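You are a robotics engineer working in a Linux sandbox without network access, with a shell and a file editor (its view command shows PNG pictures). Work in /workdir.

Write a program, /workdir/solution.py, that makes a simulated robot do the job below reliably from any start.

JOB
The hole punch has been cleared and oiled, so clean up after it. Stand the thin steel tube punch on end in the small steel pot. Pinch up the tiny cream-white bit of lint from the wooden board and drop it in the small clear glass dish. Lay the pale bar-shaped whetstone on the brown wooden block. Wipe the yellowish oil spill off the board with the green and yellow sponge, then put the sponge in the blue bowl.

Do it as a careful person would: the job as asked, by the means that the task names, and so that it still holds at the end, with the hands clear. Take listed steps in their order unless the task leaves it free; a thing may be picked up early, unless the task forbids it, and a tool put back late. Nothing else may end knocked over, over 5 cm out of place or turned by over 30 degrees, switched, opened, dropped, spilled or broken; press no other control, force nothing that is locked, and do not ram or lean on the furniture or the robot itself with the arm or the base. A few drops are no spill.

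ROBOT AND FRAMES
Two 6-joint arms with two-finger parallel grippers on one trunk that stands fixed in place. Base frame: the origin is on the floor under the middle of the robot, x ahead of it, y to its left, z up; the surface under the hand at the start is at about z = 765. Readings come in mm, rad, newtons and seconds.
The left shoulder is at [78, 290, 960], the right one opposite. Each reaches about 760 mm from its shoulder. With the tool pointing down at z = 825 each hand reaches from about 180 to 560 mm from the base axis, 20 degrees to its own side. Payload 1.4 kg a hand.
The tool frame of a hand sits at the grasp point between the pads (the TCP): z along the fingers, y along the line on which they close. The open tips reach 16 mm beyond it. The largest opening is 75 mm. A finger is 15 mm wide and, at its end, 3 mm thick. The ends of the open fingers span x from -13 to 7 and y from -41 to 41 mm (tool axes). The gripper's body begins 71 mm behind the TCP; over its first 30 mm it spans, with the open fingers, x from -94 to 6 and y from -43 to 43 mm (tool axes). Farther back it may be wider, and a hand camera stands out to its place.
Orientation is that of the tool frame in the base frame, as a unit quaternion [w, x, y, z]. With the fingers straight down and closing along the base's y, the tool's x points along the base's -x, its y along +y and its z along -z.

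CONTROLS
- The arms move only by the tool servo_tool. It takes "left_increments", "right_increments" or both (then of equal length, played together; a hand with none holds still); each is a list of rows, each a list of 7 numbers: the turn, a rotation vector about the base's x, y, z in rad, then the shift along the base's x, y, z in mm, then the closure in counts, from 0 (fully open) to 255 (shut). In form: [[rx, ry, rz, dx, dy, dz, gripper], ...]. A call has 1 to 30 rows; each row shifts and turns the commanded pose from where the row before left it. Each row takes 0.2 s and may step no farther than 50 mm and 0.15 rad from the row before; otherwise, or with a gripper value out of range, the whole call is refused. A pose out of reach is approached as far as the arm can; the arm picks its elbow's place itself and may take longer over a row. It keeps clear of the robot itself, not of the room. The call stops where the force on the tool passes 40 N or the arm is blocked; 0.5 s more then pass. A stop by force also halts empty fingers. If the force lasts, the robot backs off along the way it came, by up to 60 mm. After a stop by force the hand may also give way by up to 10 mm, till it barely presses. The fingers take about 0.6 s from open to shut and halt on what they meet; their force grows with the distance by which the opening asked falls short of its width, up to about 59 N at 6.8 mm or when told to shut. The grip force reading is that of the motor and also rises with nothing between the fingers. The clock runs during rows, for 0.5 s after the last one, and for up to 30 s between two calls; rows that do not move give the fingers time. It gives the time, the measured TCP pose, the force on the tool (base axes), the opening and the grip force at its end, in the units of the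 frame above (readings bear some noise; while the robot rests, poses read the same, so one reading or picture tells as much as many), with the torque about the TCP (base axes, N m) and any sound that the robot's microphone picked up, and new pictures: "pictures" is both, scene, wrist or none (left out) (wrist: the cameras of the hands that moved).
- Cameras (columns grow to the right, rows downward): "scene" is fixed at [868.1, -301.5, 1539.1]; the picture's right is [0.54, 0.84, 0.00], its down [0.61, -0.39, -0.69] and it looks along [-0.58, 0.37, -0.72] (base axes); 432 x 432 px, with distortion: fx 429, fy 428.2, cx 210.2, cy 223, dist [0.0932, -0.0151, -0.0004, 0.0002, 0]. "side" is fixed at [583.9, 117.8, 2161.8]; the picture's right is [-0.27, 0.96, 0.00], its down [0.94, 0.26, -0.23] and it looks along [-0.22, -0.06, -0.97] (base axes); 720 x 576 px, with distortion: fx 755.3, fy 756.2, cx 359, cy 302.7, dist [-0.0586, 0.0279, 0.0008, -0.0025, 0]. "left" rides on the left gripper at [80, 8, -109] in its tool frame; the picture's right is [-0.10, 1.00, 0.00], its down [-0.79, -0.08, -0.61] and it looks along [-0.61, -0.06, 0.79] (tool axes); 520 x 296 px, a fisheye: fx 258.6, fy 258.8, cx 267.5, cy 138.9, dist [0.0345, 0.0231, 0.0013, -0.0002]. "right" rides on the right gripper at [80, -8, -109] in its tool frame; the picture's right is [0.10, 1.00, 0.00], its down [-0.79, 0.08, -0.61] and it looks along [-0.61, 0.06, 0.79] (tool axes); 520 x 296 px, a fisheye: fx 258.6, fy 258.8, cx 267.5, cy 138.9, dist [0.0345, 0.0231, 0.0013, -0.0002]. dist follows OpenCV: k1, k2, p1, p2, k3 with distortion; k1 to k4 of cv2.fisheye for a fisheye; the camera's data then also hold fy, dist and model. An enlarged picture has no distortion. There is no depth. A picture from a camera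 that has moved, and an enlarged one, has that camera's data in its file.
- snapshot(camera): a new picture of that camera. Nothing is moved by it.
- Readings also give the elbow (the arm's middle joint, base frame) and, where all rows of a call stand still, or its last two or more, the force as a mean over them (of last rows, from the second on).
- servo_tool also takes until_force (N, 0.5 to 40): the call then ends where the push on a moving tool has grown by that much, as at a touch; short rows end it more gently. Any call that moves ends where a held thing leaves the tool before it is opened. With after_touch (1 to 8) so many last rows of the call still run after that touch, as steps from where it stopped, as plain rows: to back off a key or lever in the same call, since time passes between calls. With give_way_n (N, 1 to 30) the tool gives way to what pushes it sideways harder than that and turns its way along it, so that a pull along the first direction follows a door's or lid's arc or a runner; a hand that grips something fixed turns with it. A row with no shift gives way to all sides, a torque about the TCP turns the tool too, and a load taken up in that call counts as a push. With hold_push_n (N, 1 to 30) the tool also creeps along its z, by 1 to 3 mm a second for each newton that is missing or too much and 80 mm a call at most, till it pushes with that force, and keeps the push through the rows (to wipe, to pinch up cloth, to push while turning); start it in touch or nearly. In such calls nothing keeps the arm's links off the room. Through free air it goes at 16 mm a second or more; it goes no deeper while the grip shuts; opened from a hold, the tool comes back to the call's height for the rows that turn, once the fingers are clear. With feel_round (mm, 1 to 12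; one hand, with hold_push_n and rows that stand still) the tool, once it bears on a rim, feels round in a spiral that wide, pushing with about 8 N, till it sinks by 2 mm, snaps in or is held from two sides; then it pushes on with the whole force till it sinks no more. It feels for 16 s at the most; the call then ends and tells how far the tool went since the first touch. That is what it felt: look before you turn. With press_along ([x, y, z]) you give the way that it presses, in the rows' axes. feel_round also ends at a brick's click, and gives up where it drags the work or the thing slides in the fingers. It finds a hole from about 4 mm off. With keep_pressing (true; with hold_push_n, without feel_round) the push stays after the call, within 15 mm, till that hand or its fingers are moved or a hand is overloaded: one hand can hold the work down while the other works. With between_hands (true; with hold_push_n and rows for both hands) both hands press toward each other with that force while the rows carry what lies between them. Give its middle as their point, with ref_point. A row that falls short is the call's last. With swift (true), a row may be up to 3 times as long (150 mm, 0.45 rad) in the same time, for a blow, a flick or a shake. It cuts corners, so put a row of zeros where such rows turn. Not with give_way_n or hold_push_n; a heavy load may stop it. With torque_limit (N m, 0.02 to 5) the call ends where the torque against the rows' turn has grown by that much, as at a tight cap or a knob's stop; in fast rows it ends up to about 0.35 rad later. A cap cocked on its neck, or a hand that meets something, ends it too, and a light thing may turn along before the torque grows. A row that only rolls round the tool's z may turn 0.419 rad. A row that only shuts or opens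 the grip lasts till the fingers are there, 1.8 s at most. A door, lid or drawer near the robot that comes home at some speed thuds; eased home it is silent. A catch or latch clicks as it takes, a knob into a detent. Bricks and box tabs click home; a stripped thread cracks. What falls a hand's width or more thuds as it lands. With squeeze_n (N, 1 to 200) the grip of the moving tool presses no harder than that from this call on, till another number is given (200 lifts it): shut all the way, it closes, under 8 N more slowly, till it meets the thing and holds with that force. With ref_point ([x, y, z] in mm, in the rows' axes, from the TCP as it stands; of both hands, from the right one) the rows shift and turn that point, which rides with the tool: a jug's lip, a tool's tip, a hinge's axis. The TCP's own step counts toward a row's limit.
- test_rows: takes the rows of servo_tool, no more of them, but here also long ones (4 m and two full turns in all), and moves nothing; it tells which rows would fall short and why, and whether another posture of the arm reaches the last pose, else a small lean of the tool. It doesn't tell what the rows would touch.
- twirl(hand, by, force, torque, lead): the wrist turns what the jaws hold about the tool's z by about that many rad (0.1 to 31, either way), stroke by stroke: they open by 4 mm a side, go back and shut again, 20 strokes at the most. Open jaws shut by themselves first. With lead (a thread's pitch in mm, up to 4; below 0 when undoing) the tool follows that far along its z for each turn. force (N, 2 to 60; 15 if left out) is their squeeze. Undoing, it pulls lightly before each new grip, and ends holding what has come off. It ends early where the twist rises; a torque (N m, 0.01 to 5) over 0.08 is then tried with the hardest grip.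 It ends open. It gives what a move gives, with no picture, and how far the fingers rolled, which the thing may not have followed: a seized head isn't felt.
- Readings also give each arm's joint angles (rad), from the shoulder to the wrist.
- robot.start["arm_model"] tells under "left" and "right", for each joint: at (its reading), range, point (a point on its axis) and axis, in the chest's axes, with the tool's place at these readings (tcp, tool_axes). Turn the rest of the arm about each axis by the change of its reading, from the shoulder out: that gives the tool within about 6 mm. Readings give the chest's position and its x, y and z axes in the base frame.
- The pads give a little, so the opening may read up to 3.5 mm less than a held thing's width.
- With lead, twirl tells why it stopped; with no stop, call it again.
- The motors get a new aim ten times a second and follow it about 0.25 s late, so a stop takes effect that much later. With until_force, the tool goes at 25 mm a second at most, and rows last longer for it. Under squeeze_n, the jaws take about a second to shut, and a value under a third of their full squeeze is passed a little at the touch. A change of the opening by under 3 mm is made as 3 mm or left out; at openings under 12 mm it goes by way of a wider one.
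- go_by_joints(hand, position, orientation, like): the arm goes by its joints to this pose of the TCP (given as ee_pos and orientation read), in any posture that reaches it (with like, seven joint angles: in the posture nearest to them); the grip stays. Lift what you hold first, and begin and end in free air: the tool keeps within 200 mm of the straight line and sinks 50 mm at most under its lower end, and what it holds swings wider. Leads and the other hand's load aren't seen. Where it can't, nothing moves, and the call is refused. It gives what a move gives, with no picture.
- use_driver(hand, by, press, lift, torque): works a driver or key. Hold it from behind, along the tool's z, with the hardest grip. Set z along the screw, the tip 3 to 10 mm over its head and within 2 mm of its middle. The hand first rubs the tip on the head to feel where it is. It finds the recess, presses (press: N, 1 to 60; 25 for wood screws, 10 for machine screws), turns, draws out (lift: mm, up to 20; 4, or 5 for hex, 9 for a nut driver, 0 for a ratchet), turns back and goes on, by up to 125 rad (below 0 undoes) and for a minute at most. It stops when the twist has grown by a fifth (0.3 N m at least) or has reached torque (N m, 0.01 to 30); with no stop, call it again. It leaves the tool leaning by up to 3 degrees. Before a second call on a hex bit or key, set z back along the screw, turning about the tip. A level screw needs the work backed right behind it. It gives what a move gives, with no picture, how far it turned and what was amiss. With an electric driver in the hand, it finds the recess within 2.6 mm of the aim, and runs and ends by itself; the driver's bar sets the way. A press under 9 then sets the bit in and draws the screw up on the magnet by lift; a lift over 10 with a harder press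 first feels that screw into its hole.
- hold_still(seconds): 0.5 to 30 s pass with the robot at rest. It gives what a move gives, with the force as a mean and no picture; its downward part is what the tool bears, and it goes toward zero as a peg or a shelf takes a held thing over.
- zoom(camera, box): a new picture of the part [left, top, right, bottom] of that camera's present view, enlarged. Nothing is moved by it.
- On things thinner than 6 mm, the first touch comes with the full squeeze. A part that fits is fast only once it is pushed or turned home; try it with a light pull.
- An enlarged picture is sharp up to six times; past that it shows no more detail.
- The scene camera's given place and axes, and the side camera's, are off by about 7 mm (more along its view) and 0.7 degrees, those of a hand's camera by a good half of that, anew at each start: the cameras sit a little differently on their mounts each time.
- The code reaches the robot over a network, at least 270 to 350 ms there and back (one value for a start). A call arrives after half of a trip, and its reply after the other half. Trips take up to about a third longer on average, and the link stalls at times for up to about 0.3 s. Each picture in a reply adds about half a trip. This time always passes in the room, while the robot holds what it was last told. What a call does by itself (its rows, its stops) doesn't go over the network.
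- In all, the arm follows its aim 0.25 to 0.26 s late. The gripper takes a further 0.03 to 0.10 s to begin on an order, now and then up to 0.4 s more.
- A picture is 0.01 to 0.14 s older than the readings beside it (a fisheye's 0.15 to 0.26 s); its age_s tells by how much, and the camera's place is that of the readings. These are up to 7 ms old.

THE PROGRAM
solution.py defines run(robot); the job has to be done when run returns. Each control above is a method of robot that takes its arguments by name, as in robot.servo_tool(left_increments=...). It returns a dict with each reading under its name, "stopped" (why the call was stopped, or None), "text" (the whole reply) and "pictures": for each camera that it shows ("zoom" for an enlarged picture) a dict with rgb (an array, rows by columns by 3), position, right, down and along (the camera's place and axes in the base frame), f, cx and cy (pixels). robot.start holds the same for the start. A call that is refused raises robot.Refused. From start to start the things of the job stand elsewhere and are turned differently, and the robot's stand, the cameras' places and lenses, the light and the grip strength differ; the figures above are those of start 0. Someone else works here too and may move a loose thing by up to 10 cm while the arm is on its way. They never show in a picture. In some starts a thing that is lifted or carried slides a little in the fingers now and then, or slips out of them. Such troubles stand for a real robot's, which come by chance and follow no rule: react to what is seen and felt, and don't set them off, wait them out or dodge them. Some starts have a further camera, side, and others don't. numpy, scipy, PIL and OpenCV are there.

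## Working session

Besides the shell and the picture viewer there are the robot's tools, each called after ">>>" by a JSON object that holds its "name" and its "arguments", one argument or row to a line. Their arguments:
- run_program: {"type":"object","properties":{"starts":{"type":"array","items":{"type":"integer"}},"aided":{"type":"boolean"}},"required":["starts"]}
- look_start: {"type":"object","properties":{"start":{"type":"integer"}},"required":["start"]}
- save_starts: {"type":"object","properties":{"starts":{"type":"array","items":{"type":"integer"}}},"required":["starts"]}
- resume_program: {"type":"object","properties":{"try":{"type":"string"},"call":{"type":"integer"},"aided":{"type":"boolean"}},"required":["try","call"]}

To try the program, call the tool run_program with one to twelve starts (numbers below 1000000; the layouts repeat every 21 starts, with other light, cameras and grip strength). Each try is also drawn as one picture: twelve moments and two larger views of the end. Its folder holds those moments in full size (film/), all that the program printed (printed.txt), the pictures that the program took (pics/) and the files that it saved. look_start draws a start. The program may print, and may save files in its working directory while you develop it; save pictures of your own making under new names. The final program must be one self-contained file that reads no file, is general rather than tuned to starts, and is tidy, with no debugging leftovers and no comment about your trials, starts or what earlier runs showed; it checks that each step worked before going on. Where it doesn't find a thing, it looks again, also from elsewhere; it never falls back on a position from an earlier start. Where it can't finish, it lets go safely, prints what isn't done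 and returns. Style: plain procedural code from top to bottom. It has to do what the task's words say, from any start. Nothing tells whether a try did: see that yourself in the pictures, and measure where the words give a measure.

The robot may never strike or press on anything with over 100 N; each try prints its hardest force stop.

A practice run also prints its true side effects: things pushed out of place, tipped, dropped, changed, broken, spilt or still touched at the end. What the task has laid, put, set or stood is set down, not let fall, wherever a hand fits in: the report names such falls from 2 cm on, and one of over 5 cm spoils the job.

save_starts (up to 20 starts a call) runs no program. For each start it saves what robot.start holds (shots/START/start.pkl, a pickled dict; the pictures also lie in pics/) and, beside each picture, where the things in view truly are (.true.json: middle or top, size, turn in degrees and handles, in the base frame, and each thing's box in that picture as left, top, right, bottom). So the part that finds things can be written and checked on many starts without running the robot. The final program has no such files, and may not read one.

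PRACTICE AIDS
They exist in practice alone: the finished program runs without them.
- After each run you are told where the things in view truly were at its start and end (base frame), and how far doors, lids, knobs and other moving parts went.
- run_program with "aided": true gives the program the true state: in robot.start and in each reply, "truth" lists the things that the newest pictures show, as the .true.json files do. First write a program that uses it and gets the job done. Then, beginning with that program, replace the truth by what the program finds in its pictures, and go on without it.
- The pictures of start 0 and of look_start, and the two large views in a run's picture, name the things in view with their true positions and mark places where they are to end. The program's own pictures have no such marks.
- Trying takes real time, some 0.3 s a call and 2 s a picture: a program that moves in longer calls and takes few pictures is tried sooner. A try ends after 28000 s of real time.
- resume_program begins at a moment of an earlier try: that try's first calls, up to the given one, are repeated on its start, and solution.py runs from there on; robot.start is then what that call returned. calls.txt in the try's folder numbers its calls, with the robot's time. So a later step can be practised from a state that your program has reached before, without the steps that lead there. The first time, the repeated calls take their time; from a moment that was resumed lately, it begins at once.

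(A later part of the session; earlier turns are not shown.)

```bash
cd /workdir; ls; wc -l core.py shim.py; sed -n 1,380p core.py
```

```text
b1.txt
cam.py
cmdtrace.py
core.py
core015.py
core016.py
core021.py
core_v1.py
core_v2.py
core_v3.py
core_v4.py
d1.py
d10.py
d11.py
d12.py
d13.py
d14.py
d15.py
d16.py
d17.py
d18.py
d19.py
d2.py
d20.py
d21.py
d22.py
d23.py
d24.py
d25.py
d26.py
d27.py
d28.py
d29.py
d3.py
d30.py
d31.py
d32.py
d33.py
d34.py
d35.py
d4.py
d40.py
d42.py
d43.py
d44.py
d45.py
d46.pkl
d46.py
d5.py
d6.py
d7.py
d8.py
d9.py
data.py
devlib.py
ds
e1.py
e2.py
e3.py
fin.py
jq.py
kin.py
lg.sh
mk41.py
mkprobe.py
mont.py
o1.txt
o2.txt
obs.pkl
pick.py
pics
r1.py
r2.py
r3.py
r4.py
r5.py
r6.py
ref.npy
ref.py
reg.py
replay.py
runs
rv.py
see.py
sets.py
shim.py
shim2.py
shots
sm.sh
solution.py
start0
tab.py
v
 1076 core.py
   59 shim.py
 1135 total
"""Clean up after the hole punch.

The scene camera maps the board and finds the things on it. Before each grasp and each release the
hand's camera is matched to that map, which tells where the hand truly is. Lengths are in mm,
headings and pitches in degrees, joint angles in rad.
"""
import itertools
from types import SimpleNamespace

import cv2
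import numpy as np
from scipy.optimize import least_squares
from scipy.spatial import ConvexHull
from scipy.spatial.transform import Rotation

BOARD = 765.0
WORK_AREA = (170, 770, -470, 540)
UP = np.array([0.0, 0.0, 1.0])

# Height, length and width of each thing, whether it is round, and the least score that counts as seen.
# The things are looked for in this order, the plainest first.
SHAPES = {
    "bowl": (56, 140, 140, True, 0.45),
    "sponge": (32, 88, 58, False, 0.40),
    "block": (22, 118, 68, False, 0.42),
    "pot": (50, 48, 48, True, 0.52),
    "stone": (45, 197, 38, False, 0.45),
    "dish": (17, 53, 53, True, 0.31),
    "oil": (0, 62, 62, True, 0.35),
    "punch": (3, 78, 7, False, 0.40),
    "lint": (3, 8, 8, True, 0.40),
}

# The things that the hand's camera places better than the map does, and the least score for that.
SEEN_CLOSE = {"punch": 0.22, "lint": 0.24, "sponge": 0.5}

# How each thing is taken and put down, in the job's order.
# pad: the place along the fingers that grips it, at `level` over the board and `shifts` from its middle;
# pitches: the leans of the hand, the best first; widths: the openings that mean it is held;
# rest: the height over the board at which it is let go; it comes from `rise` above and `slant` short of there,
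# after a look at the goal from `aside` back along its way.
HANDLING = {
    "punch": SimpleNamespace(goal="pot", pad=12, level=4, shifts=(17,), pitches=(-28, -22, -15, -8, 0),
                             opening=30, squeeze=200, widths=(2, 10), weight=0,
                             rest=21, rise=72, slant=10, aside=75, release=18),
    "lint": SimpleNamespace(goal="dish", pad=13, level=3, shifts=(0,), pitches=(0, 10, 20, 30, 40),
                            opening=27, squeeze=200, widths=(1, 12), weight=0,
                            rest=16, rise=20, slant=0, aside=0, release=24),
    "stone": SimpleNamespace(goal="block", pad=0, level=32, shifts=(0, -8), pitches=range(15, 56, 5),
                             opening=50, squeeze=200, widths=(25, 48), weight=6.5,
                             rest=22, rise=28, slant=0, aside=75, release=50),
    "sponge": SimpleNamespace(goal="bowl", pad=0, level=27, shifts=(0,), pitches=(10, 0, 20, 30, 40),
                              opening=75, squeeze=12, widths=(15, 66), weight=0,
                              rest=24, rise=52, slant=0, aside=0, release=75),
}

JOINTS = [0, 1, 3, 4, 5, 6]
STIFFNESS = np.array([80, 80, 80, 10, 10, 10]) * 1000.0
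ERROR_SPREAD = np.array([0.015, 0.015, 0.015, 0.04, 0.04, 0.05, 10, 10, 4])
PLAY = np.array([0, 0.016, 0.009, 0.008, 0, 0])
PLAY_PER_NEWTON = np.array([0, 0.002, 0.0015, 0.005, 0, 0])
LEAST_ELBOW = 0.62


class Setback(Exception):
    """A step went wrong and has to be begun again."""


# ---------------------------------------------------------------- geometry

def unit(yaw):
    a = np.radians(yaw)
    return np.array([np.cos(a), np.sin(a), 0.0])


def facing(heading, pitch):
    """The tool's axes with the fingers down and leaning by `pitch` toward `heading`."""
    return Rotation.from_euler("ZY", [heading, -pitch], degrees=True).as_matrix() @ np.diag([-1.0, 1, -1])


def turned(rotvec):
    return Rotation.from_rotvec(rotvec).as_matrix()


def turn_between(start, end):
    return Rotation.from_matrix(end @ np.swapaxes(start, -1, -2)).as_rotvec()


def step_between(start, end):
    return np.r_[turn_between(start[1], end[1]), end[0] - start[0]]


def outside(name, yaw, x, y):
    """How far the offsets x, y from a thing's middle lie outside its outline."""
    _, length, width, is_round, _ = SHAPES[name]
    if is_round:
        return np.hypot(x, y) - width / 2
    c, s, _ = unit(yaw)
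    return np.maximum(abs(c * x + s * y) - length / 2, abs(c * y - s * x) - width / 2)


def body_of(thing):
    """Points round the top and the foot of a thing."""
    height, length, width, is_round, _ = SHAPES[thing.name]
    if is_round:
        rim = [unit(a) * width / 2 for a in range(0, 360, 20)]
    else:
        rim = [unit(thing.yaw) * u * length + unit(thing.yaw + 90) * v * width
               for u in np.linspace(-0.5, 0.5, 11) for v in (-0.5, 0, 0.5)]
    return np.vstack([thing.top + rim, thing.top + rim - height * UP])


def moved_to(thing, place):
    return SimpleNamespace(name=thing.name, top=np.r_[place[:2], thing.top[2]], yaw=thing.yaw, score=thing.score)


def hand_parts(opening):
    """Points on the two fingers, the gripper's body and its camera, in the tool frame."""
    profile = ((16, -4, 3), (0, -13, 6), (-15, -30, 10), (-30, -48, 15), (-43, -65, 20), (-55, -80, 24), (-71, -94, 24))
    fingers = [[(x, side * (opening / 2 + y), z) for z, back, thick in profile
                for x in np.linspace(back, 6, 4) for y in (0, thick)] for side in (-1, 1)]
    body = list(itertools.product(np.linspace(-94, 6, 5), np.linspace(-55, 55, 5), (-71, -100, -130)))
    camera = list(itertools.product((35, 65, 96), (-24, 0, 24), (-92, -126)))
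    return [np.array(part, float) for part in (*fingers, body, camera)]


def clearance(job, points, places, axes, skip):
    """For each pose, the least distance from the tool's points to the things that are not skipped."""
    world = places[:, None] + points @ np.swapaxes(axes, 1, 2)
    gaps = [np.maximum(outside(t.name, t.yaw, world[..., 0] - t.top[0], world[..., 1] - t.top[1]),
                       world[..., 2] - t.top[2]).min(1)
            for name, t in job.things.items() if name not in (*skip, "oil", "lint")]
    return np.min(gaps + [np.full(len(places), 100.0)], 0)


# ---------------------------------------------------------------- pictures

def project(cam, points):
    d = (np.asarray(points, float) - cam["position"]) @ np.array([cam["right"], cam["down"], cam["along"]]).T
    depth = np.maximum(d[..., 2], 1e-3)
    x, y = d[..., 0] / depth, d[..., 1] / depth
    k, scale = cam.get("dist"), 1
    if k is not None and cam["model"] == "fisheye":
        r = np.hypot(x, y) + 1e-9
        scale = np.arctan(r) * np.polyval([k[3], k[2], k[1], k[0], 1], np.arctan(r) ** 2) / r
    elif k is not None:
        scale = np.polyval([k[4], k[1], k[0], 1], np.minimum(x * x + y * y, 1.5))
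    return np.stack([cam["cx"] + cam["f"] * x * scale, cam["cy"] + cam.get("fy", cam["f"]) * y * scale], -1)


def carried(cam, axes, place):
    """The camera turned by `axes` about the origin and then shifted to `place`."""
    return dict(cam, position=axes @ cam["position"] + place, **{k: axes @ cam[k] for k in ("right", "down", "along")})


def hide(cam, bodies, margin):
    """The camera with these convex bodies, grown by the margin, left out of its view."""
    clear = cam.get("clear", np.ones(cam["rgb"].shape[:2], np.uint8)).copy()
    grow = margin * np.vstack([np.eye(3), -np.eye(3)])
    for body in bodies:
        points = (body[:, None] + grow).reshape(-1, 3)
        points = points[(points - cam["position"]) @ cam["along"] > 5]
        if len(points):
            cv2.fillConvexPoly(clear, cv2.convexHull(project(cam, points).clip(-9999, 9999).astype(np.int32)), 0)
    return dict(cam, clear=clear)


def around(place, half):
    return (max(place[0] - half, WORK_AREA[0] - 40), min(place[0] + half, WORK_AREA[1] + 40),
            max(place[1] - half, WORK_AREA[2] - 40), min(place[1] + half, WORK_AREA[3] + 40))


def level_grid(area, z, step):
    x, y = np.meshgrid(np.arange(area[0], area[1], step), np.arange(area[2], area[3], step), indexing="ij")
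    return np.stack([x, y, np.full(x.shape, float(z))], -1)


def blur(image, sigma):
    return cv2.GaussianBlur(image, (0, 0), sigma)


def top_view(cams, grid):
    """The pictures laid onto a level grid: the logarithms of the colours, and where the grid is seen."""
    total = np.zeros(grid.shape, np.float32)
    weight = np.zeros(grid.shape[:2], np.float32)
    step = grid[1, 0, 0] - grid[0, 0, 0]
    for cam in cams:
        uv = project(cam, grid).astype(np.float32).clip(-9, 9999)
        distance = np.linalg.norm(grid - cam["position"], axis=-1)
        seen = cv2.remap(hide(cam, [], 0)["clear"], uv, None, cv2.INTER_NEAREST)
        seen *= distance < 3.5 * (cam["position"][2] - grid[0, 0, 2])
        if seen.any():
            w = cv2.distanceTransform(seen, cv2.DIST_L2, 3).clip(0, 20)
            smooth = blur(cam["rgb"].astype(np.float32), 0.4 * step * cam["f"] / np.median(distance[seen > 0]))
            total += w[..., None] * cv2.remap(smooth, uv, None, cv2.INTER_LINEAR, borderMode=cv2.BORDER_REPLICATE)
            weight += w
    return np.log(total / (weight[..., None] + 1e-6) + 10), weight > 0


def against_board(view, seen, board, size):
    """The view less the running median of the board's colours over `size` pixels."""
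    board = board & seen if (board & seen).any() else seen
    filled = np.where(board[..., None], view, np.median(view[board], 0))
    median = cv2.medianBlur((filled * 45).round().astype(np.uint8), min(int(size) | 1, 151))
    return ((view - median / 45) * seen[..., None]).astype(np.float32)


def tint(name, view):
    """How much each spot has the colour of the thing: about 1 on it and 0 on the board."""
    r, g, b = view[..., 0], view[..., 1], view[..., 2]
    green, yellow = np.minimum(g - r, g - b + 0.3) / 0.4, (np.minimum(r, g) - b - 0.35) / 0.4
    return {"bowl": (b - r) / 0.6, "sponge": np.maximum(green, yellow.clip(None, 0.6)), "block": (r - g) / 0.15,
            "pot": -g / 0.9, "stone": (b - 0.6 * r) / 0.2, "dish": g, "oil": (2 * g - r - b) / 0.15,
            "punch": (b - r) / 0.15, "lint": np.minimum(r, b) / 0.4}[name]


def edge_field(view, seen, faint):
    """Edges as complex numbers: twice the gradient's angle, and of length 1 where they are not faint."""
    g = (cv2.Sobel(view, cv2.CV_32F, 0, 1) + 1j * cv2.Sobel(view, cv2.CV_32F, 1, 0)) / 8
    return (g * g).mean(2) / ((abs(g) ** 2).mean(2) + faint ** 2) * cv2.erode(seen.astype(np.uint8), np.ones((3, 3)))


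def mean_under(image, kernel):
    """At every place, the image's mean under the kernel; for complex ones, the part that agrees."""
    kernel = kernel / abs(kernel).sum()
    parts = [(image.real, kernel.real)] + [(image.imag, kernel.imag)] * np.iscomplexobj(image)
    return sum(cv2.filter2D(i.astype(np.float32), -1, k.astype(np.float32), borderType=cv2.BORDER_CONSTANT)
               for i, k in parts)


def board_edges(tiles):
    """The edges of the largest wood-coloured region, as half planes."""
    grid = level_grid(WORK_AREA, BOARD, 4)
    view, seen = top_view(tiles, grid)
    view = view - np.median(view[seen], 0)
    wood = seen & (abs(view[..., 0] - view[..., 2]) < 0.15) & (view[..., 1] > -0.6)
    wood = cv2.morphologyEx(wood.astype(np.uint8), cv2.MORPH_OPEN, np.ones((7, 7)))
    _, labels, stats, _ = cv2.connectedComponentsWithStats(cv2.dilate(wood, np.ones((9, 9))))
    return ConvexHull(grid[(labels == 1 + stats[1:, 4].argmax()) & (wood > 0)][:, :2]).equations


def off_board(job, points):
    return (points[..., :2] @ job.edges[:, :2].T + job.edges[:, 2]).max(-1)


def best_match(job, name, cams, centre, reach, step, yaws, lift):
    """The place and turn within reach of the centre at which the thing's outline and colour fit best."""
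    height, length, width, is_round, _ = SHAPES[name]
    grid = level_grid(around(centre, reach + length / 2 + width / 4 + height + 35), BOARD + lift + height, step)
    view, seen = top_view(cams, grid)
    best = SimpleNamespace(name=name, top=centre, yaw=0, score=0.0)
    if not seen.any():
        return best
    edges = edge_field(view, seen, 0.02 if name == "dish" else 0.035)
    board = off_board(job, grid) < 8
    view = against_board(view, seen, board, (30 + 3 * width + 1.5 * length) / step)
    colour = tint(name, view).clip(-0.15, 1.3)
    clutter = np.where(seen, abs(view @ [[0, 3, 0], [0.7, -3, -1.5], [0, 0, 1.5]]).max(2).clip(0, 0.6), 0.12)
    allowed = board & (np.linalg.norm((grid - centre)[..., :2], axis=-1) <= reach)
    eye = cams[0]["position"]
    foot = (eye - centre)[:2] * height / (eye[2] - BOARD - lift)
    band = 4 + width / 8
    n = int((np.hypot(length, width) / 2 + np.linalg.norm(foot) + max(3 * band, 24)) / step) + 2
    x, y = np.mgrid[-n:n + 1, -n:n + 1] * step
    for yaw in [0] if is_round else yaws:
        c, s, _ = unit(yaw)
        along, across = c * x + s * y, c * y - s * x
        top = outside(name, yaw, x, y)
        taper = 20 if name == "bowl" else 0
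        body = np.min([outside(name, yaw, x - t * foot[0], y - t * foot[1]) + t * taper for t in np.linspace(0, 1, 9)], 0)
        normal = np.gradient(top, step, axis=0) + 1j * np.gradient(top, step, axis=1)
        outline = mean_under(edges, normal ** 2 * np.exp(-(top / max(0.8 * step, 0.02 * width + 0.8)) ** 2 / 2))
        if name == "dish":
            spoke = x - 0.55 * foot[0] + 1j * (y - 0.55 * foot[1])
            star = np.exp(8j * np.angle(spoke)) * (abs(spoke) > 4) * (abs(spoke) < 16)
            fine = colour - blur(colour, 2 / step)
            contrast = 1.3 * np.hypot(mean_under(fine, star.real), mean_under(fine, star.imag))
            contrast /= mean_under(abs(fine), abs(star)) + 0.02
        else:
            ring = (body > band / 3) & (body < 4 * band / 3)
            sector = (across > 0) + 2 * (along > 0) * is_round
            beside = np.array([mean_under(colour, ring * (sector == k) * 1.0) for k in np.unique(sector)])
            contrast = mean_under(colour, (top < 0) * 1.0) - (beside.mean(0) if name == "pot" else beside.max(0))
        score = contrast if name == "oil" else np.sqrt(outline.clip(0) * contrast.clip(0))
        if name == "stone":
            streak = (abs(along) < 50) * (abs(across) < 14) * np.where(abs(across) < 4.5, -2.1, 1)
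            score *= 0.7 + 0.3 * (mean_under(view[..., 1], streak) / 0.06).clip(0, 1)
        if name == "punch":
            lengthwise = (edges * np.exp(-2j * np.radians(yaw + 90))).real + 0.5 * ~seen
            ends = [(abs(along - end) < 9) * (abs(across) < 7) * 1.0 for end in (-54, 54)]
            score -= np.max([mean_under(lengthwise, end) for end in ends], 0).clip(0.15) - 0.15
        if name in ("dish", "punch", "lint"):
            score -= 2 * (mean_under(clutter, (body > 0.7 * band) * (body < 3 * band) * 1.0) - 0.1).clip(0)
        at = np.unravel_index((score * allowed).argmax(), score.shape)
        if allowed[at] and score[at] > best.score:
            best = SimpleNamespace(name=name, top=grid[at], yaw=yaw, score=float(score[at]))
    return best


def find(job, name, cams, near=None, reach=700, lift=0, least=None):
    """The thing as these pictures show it, within reach of where `near` is, or None."""
    centre, yaw = (near.top, near.yaw) if near else (np.array([470, 35, BOARD]), 0)
    step = 1.25 if name in ("dish", "punch", "lint") else 2 if name in ("pot", "oil") else 4
    rough = best_match(job, name, cams, centre, reach, step, yaw + np.arange(-90, 90, 6), lift)
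    thing = best_match(job, name, cams, rough.top, 12, min(step, 2), rough.yaw + np.arange(-6, 7, 1.5), lift)
    return thing if max(rough.score, thing.score) >= (least or SHAPES[name][4]) else None


def grain(cams, grid):
    """The fine texture of the top view, and where it is seen."""
    view, seen = top_view(cams, grid)
    w = seen.astype(np.float32)
    fine, coarse = (blur(view.mean(2) * w, s) / (blur(w, s) + 1e-4) for s in (0.7, 5))
    return np.tanh((fine - coarse) * w / 0.08), seen


def matching_spots(cam, tiles, grid, half, search, stride):
    """Spots of the board as the camera places them, and where the same spots lie on the map."""
    mine, seen = grain([cam], grid)
    mapped, known = grain(tiles, grid)
    mapped = cv2.copyMakeBorder(mapped, search, search, search, search, cv2.BORDER_CONSTANT)
    step = grid[1, 0, 0] - grid[0, 0, 0]
    pairs = []
    for i, j in itertools.product(range(half, grid.shape[0] - half, stride), range(half, grid.shape[1] - half, stride)):
        patch = np.s_[i - half:i + half + 1, j - half:j + half + 1]
        if (seen[patch] & known[patch]).mean() < 0.85:
            continue
        fit = cv2.matchTemplate(mapped[i - half:i + half + 2 * search + 1, j - half:j + half + 2 * search + 1],
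                                mine[patch], cv2.TM_CCOEFF_NORMED)
        _, peak, _, (b, a) = cv2.minMaxLoc(fit)
        if peak > 0.4 and 0 < a < 2 * search and 0 < b < 2 * search:
            da, db = ((lo - hi) / (2 * (lo + hi - 2 * peak) - 1e-9)
                      for lo, hi in ((fit[a - 1, b], fit[a + 1, b]), (fit[a, b - 1], fit[a, b + 1])))
            pairs.append((grid[i, j], grid[i, j] + step * np.array([a + da - search, b + db - search, 0])))
    return np.array(pairs)


def register(lens, place, axes, tiles):
    """The shift and turn of the tool that make its camera's picture agree with the map, or None."""
    def camera(change):
        return carried(lens, turned(change[3:]) @ axes, place + change[:3])

    change = np.zeros(6)
    area = around(place + 70 * axes[:, 2], 230 + (place[2] - BOARD) / 2)
    for step, half, search, stride, tolerance in ((2.5, 12, 26, 5, 4), (2.5, 12, 8, 6, 2.5), (1.25, 18, 5, 10, 1.5)):
        pairs = matching_spots(camera(change), tiles, level_grid(area, BOARD, step), half, search, stride)
        if len(pairs) < 20:
            return None
        agree = cv2.findHomography(pairs[:, 0, :2], pairs[:, 1, :2], cv2.RANSAC, tolerance, maxIters=3000)[1]
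        pairs = pairs[agree.ravel() > 0]
        if len(pairs) < 20:
            return None
        pixels = project(camera(change), pairs[:, 0])
        change = least_squares(lambda c: np.r_[(project(camera(c), pairs[:, 1]) - pixels).ravel(), c[:3] / 6, c[3:] * 40],
                               change, loss="soft_l1", x_scale=[2] * 3 + [0.01] * 3).x
    return change if len(pairs) >= 35 else None


def lens_shift(lens):
    """How far the camera truly sits from its given place, by the outline of the open fingers, and a score."""
    outer = ((40.3, 12), (41.3, 10), (42.2, 5), (43, 0), (44, -5), (45, -10), (46.7, -15), (48.5, -20), (50.5, -25),
             (52.5, -30))
    inner = ((36.2, 10), (35.2, 5), (34.2, 0), (33.2, -5))
    pairs = ([((y - 1.2, z), (y + 1.2, z)) for y, z in outer] + [((y + 1.2, z), (y - 1.2, z)) for y, z in inner]
             + [((38.6, 12), (38.6, 17.5))] * 4)
    points = np.array([[(6, side * pair[k][0], pair[k][1]) for side in (-1, 1) for pair in pairs] for k in (0, 1)])
    light = blur(np.log(lens["rgb"].mean(2).astype(np.float32) + 10), 0.6)
    axes = np.array([lens["right"], lens["down"], lens["along"]])
    shift = np.zeros(3)
    for across, along in ((np.arange(-11, 11.1, 0.5), np.arange(-10, 11, 2)), (np.arange(-0.6, 0.7, 0.2), np.arange(-2, 2.1, 0.5))):
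        trials = shift + np.array(list(itertools.product(across, across, along))) @ axes
        on, off = (cv2.remap(light, uv, None, cv2.INTER_LINEAR)
                   for uv in project(lens, points[:, None] - trials[None, :, None]).astype(np.float32))
        scores = (off - on).clip(-0.3, 0.9).mean(1)
        shift = trials[scores.argmax()]
    return shift, scores.max()


# ---------------------------------------------------------------- the arms
```

```bash
cd /workdir; sed -n 380,740p core.py
```

```text
def make_arm(start, side):
    model = start["arm_model"][side]
    chest = np.array(start["chest position"])
    axes = np.array(model["axis"])[JOINTS]
    limits = np.array(model["range"])[JOINTS] + [0.04, -0.04]
    limits[2, 0] = LEAST_ELBOW
    return SimpleNamespace(side=side, sign=1 if side == "left" else -1, at=np.array(model["at"])[JOINTS], limits=limits,
                           pivots=np.array(model["point"])[JOINTS] + chest, axes=axes / np.linalg.norm(axes, axis=1)[:, None],
                           tcp=np.array(model["tcp"]) + chest, tool=Rotation.from_matrix(np.array(model["tool_axes"]).T).as_matrix(),
                           error=np.zeros(9), mount=np.zeros(3), mount_score=0.45, opening=75, weight=0, load=None)


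def forward(arm, q):
    """For rows of joint angles: the tool's places and axes, the Jacobians and the joints' places."""
    turn, shift = np.eye(3)[None], np.zeros((len(q), 3))
    axes, pivots = [], []
    for i in range(6):
        pivots.append(turn @ arm.pivots[i] + shift)
        turn = turn @ turned(np.outer(q[:, i] - arm.at[i], arm.axes[i]))
        shift = pivots[i] - turn @ arm.pivots[i]
        axes.append(turn @ arm.axes[i])
    places, axes, pivots = turn @ arm.tcp + shift, np.stack(axes, 1), np.stack(pivots, 1)
    jacobians = np.concatenate([np.cross(axes, places[:, None] - pivots), axes], 2).transpose(0, 2, 1)
    return places, turn @ arm.tool, jacobians, pivots


def inverse(arm, places, axes):
    """The joint readings that bring the tool nearest to these poses on the map, and what they miss by."""
    q = np.tile(arm.at, (len(places), 1))
    scale = np.array([1, 1, 1, 400, 400, 400])
    for _ in range(30):
        at, turn, jacobians, _ = forward(arm, q + arm.error[:6])
        miss = np.hstack([places - arm.error[6:] - at, turn_between(turn, axes)]) * scale
        jacobians = jacobians * scale[:, None]
        pull = (miss[:, None] @ jacobians)[:, 0]
        free = np.where(pull < 0, q > arm.limits[:, 0], q < arm.limits[:, 1])
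        jacobians = jacobians * free[:, None]
        step = np.linalg.solve(jacobians.transpose(0, 2, 1) @ jacobians + 25 * np.eye(6), (pull * free)[..., None])[..., 0]
        q = np.clip(q + step / np.maximum(1, abs(step).max(1, keepdims=True) / 0.4), *arm.limits.T)
    return q, np.linalg.norm(miss, axis=1)


def joints(job, arm):
    return np.array(job.now[arm.side + "_joint angles"])[None, JOINTS]


def pose(job, arm):
    """Where the tool truly is on the map, as far as is known."""
    places, axes, _, _ = forward(arm, joints(job, arm) + arm.error[:6])
    return places[0] + arm.error[6:], axes[0]


def bearing(arm, place):
    return np.degrees(np.arctan2(place[1] - arm.pivots[0, 1], place[0] - arm.pivots[0, 0]))


def tool_points(arm, opening, load):
    return np.vstack(hand_parts(opening) + ([load.points] if load else []))


def command_for(arm, q):
    """The pose to ask for so that the soft joints come to rest at q under the weight in the hand."""
    places, axes, _, _ = forward(arm, q + forward(arm, q)[2][:, 2] * arm.weight / STIFFNESS)
    return places[0], axes[0]


def overshoot(arm, q):
    """How far beyond q each joint has to be led to rise there against gravity and friction."""
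    return np.sign(forward(arm, q)[2][:, 2]) * (PLAY + PLAY_PER_NEWTON * arm.weight)


def rows_between(start, end, speed):
    """Equal turns and shifts from one pose to another, by `speed` mm a row unless that would take long."""
    step = step_between(start, end)
    turn, shift = np.linalg.norm(step[:3]), np.linalg.norm(step[3:])
    rows = int(max(min(max(shift / speed, turn / (0.04 + speed / 400)), 19), shift / 45, turn / 0.14)) + 1
    return [step / rows] * rows


def servo(job, arm, steps, **options):
    """Play these turns and shifts. A lost load is a setback, and so is a stop, unless the arm has merely sagged."""
    rows = [[*map(float, step), round(255 * (1 - arm.opening / 75))] for step in steps]
    for first in range(0, len(rows), 30):
        job.now = job.robot.servo_tool(**{arm.side + "_increments": rows[first:first + 30]}, **options)
        if arm.load and job.now[arm.side + "_width"] < HANDLING[arm.load.name].widths[0]:
            name, arm.load, arm.weight = arm.load.name, None, 0
            job.things[name] = moved_to(job.things[name], pose(job, arm)[0])
            raise Setback(f"the {name} left the fingers")
        if job.now["stopped"] and arm.weight and "blocked" in job.now["stopped"]:
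            return
        if job.now["stopped"]:
            arm.weight = 0
            raise Setback(job.now["stopped"])


def move(job, arm, place, axes, speed=40):
    """Go straight to a pose.

    A joint that works against gravity is led beyond its aim and then eased. Under a weight all of them are, and
    gently: a hand that is left hanging far below its command counts as blocked, and then sags.
    """
    now, goal = joints(job, arm), inverse(arm, place[None], axes[None])[0]
    start = command_for(arm, now)
    arm.weight = HANDLING[arm.load.name].weight if arm.load else 0
    beyond = overshoot(arm, goal)
    beyond *= (np.sign(beyond) * (goal - now) > 0.001) | (arm.weight > 0)
    peak = command_for(arm, goal + beyond)
    ease, pause = step_between(peak, command_for(arm, goal)), [np.zeros(6)] * 2
    ending = pause + [ease / 6] * 6 + pause if arm.weight else pause + [ease] if beyond.any() else []
    servo(job, arm, rows_between(start, peak, speed) + ending)


def lift(job, arm, height, speed):
    """Go straight up to a height, and make up for what the soft joints leave of the way."""
    place, axes = pose(job, arm)
    for _ in range(3):
        sag = 30 if arm.weight and job.now["stopped"] else 0
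        move(job, arm, np.r_[place[:2], height + sag], axes, speed)
        if pose(job, arm)[0][2] > height - 8:
            break


def lower(job, arm, place, axes, heights):
    """Come down on a place by stages; each makes up for what the joints' friction left of the one before."""
    for height in heights:
        for _ in range(2):
            move(job, arm, np.r_[place[:2], min(place[2] + height, pose(job, arm)[0][2])], axes, 10)
            miss = pose(job, arm)[0] - place - height * UP
            if np.linalg.norm(miss[:2]) < 3.5 and miss[2] < 5:
                break


def touch_down(job, arm, place, axes):
    """From just above a place on the board, go on down until the board stops the tool."""
    move(job, arm, place - 4 * UP, axes, 7)
    for _ in range(5):
        height = pose(job, arm)[0][2]
        servo(job, arm, [[0, 0, 0, 0, 0, -4]])
        if height - pose(job, arm)[0][2] < 1.5 and height < place[2] + 9:
            break


def lay_down(job, arm, place, axes, rise):
    """Take the load over its place and down, and cease to bear it, without a halt in which the arm could sag."""
    start, start_axes = pose(job, arm)
    places = np.array([np.r_[start[:2], max(start[2], place[2] + rise)], place + rise * UP, place - 3 * UP, place])
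    q = inverse(arm, places, np.array([start_axes, axes, axes, axes]))[0]
    q[:2] += overshoot(arm, q[:2])
    arm.weight *= 0.7  # the joints' friction bears the rest
    poses = [command_for(arm, angles[None]) for angles in (joints(job, arm)[0], *q[:3])]
    arm.weight = 0
    poses.append(command_for(arm, q[3:]))
    legs = zip(poses, poses[1:], (16, 14, 9, 10))
    servo(job, arm, [row for start, end, speed in legs for row in rows_between(start, end, speed)])


def grip(job, arm, opening, **options):
    arm.opening = opening
    servo(job, arm, np.zeros((3, 6)), **options)


def travel(job, arm, place, axes):
    """Go to a pose by the lowest way that keeps clear of the board and the things on it."""
    start, start_axes = pose(job, arm)
    points = tool_points(arm, job.now[arm.side + "_width"], arm.load)
    share = np.linspace(0, 1, 30)[:, None]
    turns = turned(share * turn_between(start_axes, axes)) @ start_axes
    for height in np.arange(min(start[2], place[2]), 1000, 10):
        first, last = (np.r_[p[:2], max(p[2], height)] for p in (start, place))
        way = first + share * (last - first)
        lowest = (way[:, 2:] + turns[:, 2] @ points.T).min()
        if lowest > BOARD + 25 and clearance(job, points, way, turns, [arm.load.name] if arm.load else []).min() > 20:
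            break
    speed = 18 if arm.weight else 28 if arm.load else 40
    if first[2] > start[2] + 3:
        lift(job, arm, first[2], speed)
    move(job, arm, last, axes, speed)
    if last[2] > place[2] + 3:
        move(job, arm, place, axes, speed)


def park(job, arm):
    """Take the arm out of the scene camera's view of the board."""
    place = arm.pivots[0] * [1, 1, 0] + 260 * unit(55 * arm.sign) + (BOARD + 195) * UP
    if np.linalg.norm(pose(job, arm)[0] - place) > 60:
        travel(job, arm, place, facing(55 * arm.sign, 15))


# ---------------------------------------------------------------- looking

def scene_pictures(job, area, span):
    """Enlarged pictures, each about `span` mm wide, that cover the area, with the robot left out of them."""
    cam = job.robot.start["pictures"]["scene"]
    size = np.array(cam["rgb"].shape[1::-1])
    grid = level_grid(area, BOARD + 20, 20).reshape(-1, 3)
    uv = project(cam, grid)
    uv = uv[((uv >= 0) & (uv < size)).all(1)]
    if len(uv) < 10:
        return []
    low, extent = uv.min(0), np.ptp(uv, axis=0)
    counts = np.ceil(extent / (span * cam["f"] / np.linalg.norm(grid.mean(0) - cam["position"]))).astype(int)
    side = int((extent / counts).max()) + 4
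    pictures = []
    for corner in itertools.product(*(np.linspace(a, a + b - side, n) for a, b, n in zip(low, extent, counts))):
        left, top = np.clip(corner, 0, size - side).astype(int).tolist()
        if ((uv > [left, top]) & (uv < [left + side, top + side])).all(1).sum() > 8:
            pictures.append(job.robot.zoom(camera="scene", box=[left, top, left + side, top + side])["pictures"]["zoom"])
    for arm in job.arms:
        place, axes = pose(job, arm)
        pivots = forward(arm, joints(job, arm) + arm.error[:6])[3][0] + arm.error[6:]
        links = [pivots[i:i + 2] for i in range(5)]
        hand = [place + part @ axes.T for part in hand_parts(job.now[arm.side + "_width"])]
        load = [place + arm.load.points @ axes.T] if arm.load else []
        pictures = [hide(hide(hide(picture, links, 65), hand, 7), load, 12) for picture in pictures]
    return pictures


def hand_picture(job, arm, picture=None):
    """A picture of the hand's camera, placed on the map; what that takes corrects the arm's model."""
    picture = picture or job.robot.snapshot(camera=arm.side)["pictures"][arm.side]
    read_axes = Rotation.from_quat(np.roll(job.now[arm.side + "_orientation"], -1)).as_matrix()
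    lens = carried(picture, read_axes.T, -read_axes.T @ job.now[arm.side + "_ee_pos"])
    width = job.now[arm.side + "_width"]
    if width > 74:
        shift, score = lens_shift(lens)
        if score > arm.mount_score:
            arm.mount, arm.mount_score = shift, score
    lens = hide(carried(lens, np.eye(3), arm.mount), hand_parts(width)[:3] + ([arm.load.points] if arm.load else []), 4)
    change = register(lens, *pose(job, arm), job.tiles)
    if change is not None:
        effect = np.hstack([forward(arm, joints(job, arm) + arm.error[:6])[2][0], np.eye(6, 3)]) * ERROR_SPREAD
        noise = np.diag([0.5, 0.5, 0.5, 0.003, 0.003, 0.003]) ** 2
        arm.error = arm.error + ERROR_SPREAD * (effect.T @ np.linalg.solve(effect @ effect.T + noise, change))
    place, axes = pose(job, arm)
    return carried(lens, axes, place)


def without_others(job, cams, names):
    bodies = [body_of(job.things[name]) for name in names if name in job.things and name != "oil"]
    return [hide(cam, bodies, 7) for cam in cams]


def plainer_than(job, name):
    """The things that could be taken for this one, and those that are already put away."""
    order = list(SHAPES)
    return [other for other in order if other != name and (order.index(other) < order.index(name) or other in job.done)]


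def survey(job):
    """Map the board afresh with the arms out of the way."""
    for arm in job.arms:
        try:
            park(job, arm)
        except Setback as trouble:
            print("While clearing the view:", trouble)
    job.tiles = scene_pictures(job, WORK_AREA, 330)
    if job.edges is None:
        job.edges, job.old_tiles = board_edges(job.tiles), job.tiles


def changes(job):
    """The map divided by the old map: plain grey where nothing has changed."""
    return [dict(now, rgb=(130 * (now["rgb"] + 10.0) / (old["rgb"] + 10.0) - 10).clip(0, 255),
                 clear=now["clear"] & old["clear"]) for now, old in zip(job.tiles, job.old_tiles)]


def novelty(job, grid, slid=0):
    """How much lighter or darker each spot is than on the old map, since which it has slid by so much.

    Soft shadows and slight shifts do not count.
    """
    (before, known), (after, seen) = top_view(job.old_tiles, grid - slid), top_view(job.tiles, grid)
    before, after = blur(before.mean(2), 0.8), blur(after.mean(2), 0.8)
    after -= blur((after - before) * (known & seen), 4 / (grid[1, 0, 0] - grid[0, 0, 0]))
    change = np.maximum(after - cv2.dilate(before, np.ones((3, 3))), cv2.erode(before, np.ones((3, 3))) - after)
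    return change.clip(0) * (known & seen)


def new_speck(job, grid, weight, slid=0):
    """The lint, as a small spot that was not there on the old map, or None."""
    change = (novelty(job, grid, slid) / 0.2).clip(0, 1)
    distance = np.hypot(*np.mgrid[-30:31, -30:31]) * (grid[1, 0, 0] - grid[0, 0, 0])
    score = weight * (mean_under(change, (distance < 4.5) * 1.0) - mean_under(change, (abs(distance - 14) < 3) * 1.0))
    at = np.unravel_index(score.argmax(), score.shape)
    return SimpleNamespace(name="lint", top=grid[at], yaw=0, score=score[at]) if score[at] > 0.3 else None


def stray_lint(job, last):
    """The lint where it has fallen or sprung to on the board, or None; the place it has left has changed too."""
    grid = level_grid(WORK_AREA, last.top[2], 0.8)
    to_last, to_old = (np.linalg.norm((grid - t.top)[..., :2], axis=-1) for t in (last, job.old_things["lint"]))
    speck = new_speck(job, grid, (off_board(job, grid) < 0) * (to_old > 14) * (1 - to_last / 1000))
    return speck and (find(job, "lint", job.tiles, speck, 6, 0, 0.1) or speck)


def find_again(job, old, cams, reach, least=None):
    """A thing that was seen before. What looked just so on the old map, where it did not lie, is something else."""
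    before = [hide(cam, [body_of(job.old_things[old.name])], 7) for cam in job.old_tiles]
    for _ in range(3):
        new = find(job, old.name, cams, old, reach, 0, least)
        if not new or not find(job, old.name, before, new, 4, 0, 0.65 * new.score):
            return new
        cams = [hide(cam, [body_of(new)], 3) for cam in cams]
    return None


def find_all(job):
    """Find on the map what is still to be dealt with."""
    for name in SHAPES:
        if name not in job.done and not (name == "oil" and name in job.things):
            old = job.things.pop(name, None)
            cams = without_others(job, job.tiles, plainer_than(job, name))
            new = find_again(job, old, cams, 140, 0.8 * SHAPES[name][4]) if old else find(job, name, cams)
            if old and not new and name in HANDLING:
                new = stray_lint(job, old) if name == "lint" else find(job, name, changes(job), old, 700, 0, 0.33)
            if old and not new:
                new = find_again(job, old, cams, 700)
            if new:
                job.things[name] = new
                job.old_things.setdefault(name, new)


def search(job, name):
    """Look over the board with the hands' cameras for a thing that the scene camera does not show."""
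    best = None
    for arm in job.arms:
        for heading, distance in itertools.product((15, -25, -60), (250, 400)):
            if best and best.score > 1.5 * SHAPES[name][4]:
                break
            place = arm.pivots[0] * [1, 1, 0] + distance * unit(heading * arm.sign) + (BOARD + 150) * UP
            travel(job, arm, place, facing(heading * arm.sign, 10))
            cams = without_others(job, [hand_picture(job, arm)], plainer_than(job, name))
            least = 0.8 * SHAPES[name][4] if name == "punch" else None
            thing = find_again(job, job.old_things[name], cams, 700) if name in job.old_things else find(job, name, cams, least=least)
            if thing and (not best or thing.score > best.score):
                best = thing
        park(job, arm)
    if not best:
        raise Setback(f"the {name} is nowhere to be seen")
    job.things[name] = best
    job.old_things.setdefault(name, best)


def is_where_mapped(job, thing, cams):
    """Whether the part of the thing that these pictures show fits its picture on the map best without a shift."""
    _, length, width, _, _ = SHAPES[thing.name]
    step = 1.25 if length < 80 else 2
    grid = level_grid(around(thing.top, length / 2 + 110), thing.top[2], step)
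    (mapped, known), (now, seen) = grain(job.tiles, grid), grain(cams, grid)
    body = known & (outside(thing.name, thing.yaw, grid[..., 0] - thing.top[0], grid[..., 1] - thing.top[1]) < 4)
    if not body.any():
        return False
    x, y, w, h = cv2.boundingRect(body.astype(np.uint8))
    share, product, power_now, power_mapped = (
        cv2.matchTemplate(np.float32(image), np.float32(kernel * body)[y:y + h, x:x + w], cv2.TM_CCORR) / body.sum()
        for image, kernel in ((seen, 1), (now, mapped), (now ** 2, 1), (seen, mapped ** 2)))
    fit = product / np.sqrt((power_now * power_mapped).clip(1e-6)) * share.clip(0) ** 0.25 * (share > 0.1)
    _, peak, _, at = cv2.minMaxLoc(fit)
    return peak > 0.25 and step * np.hypot(at[0] - x, at[1] - y) < 3 + width / 16
```

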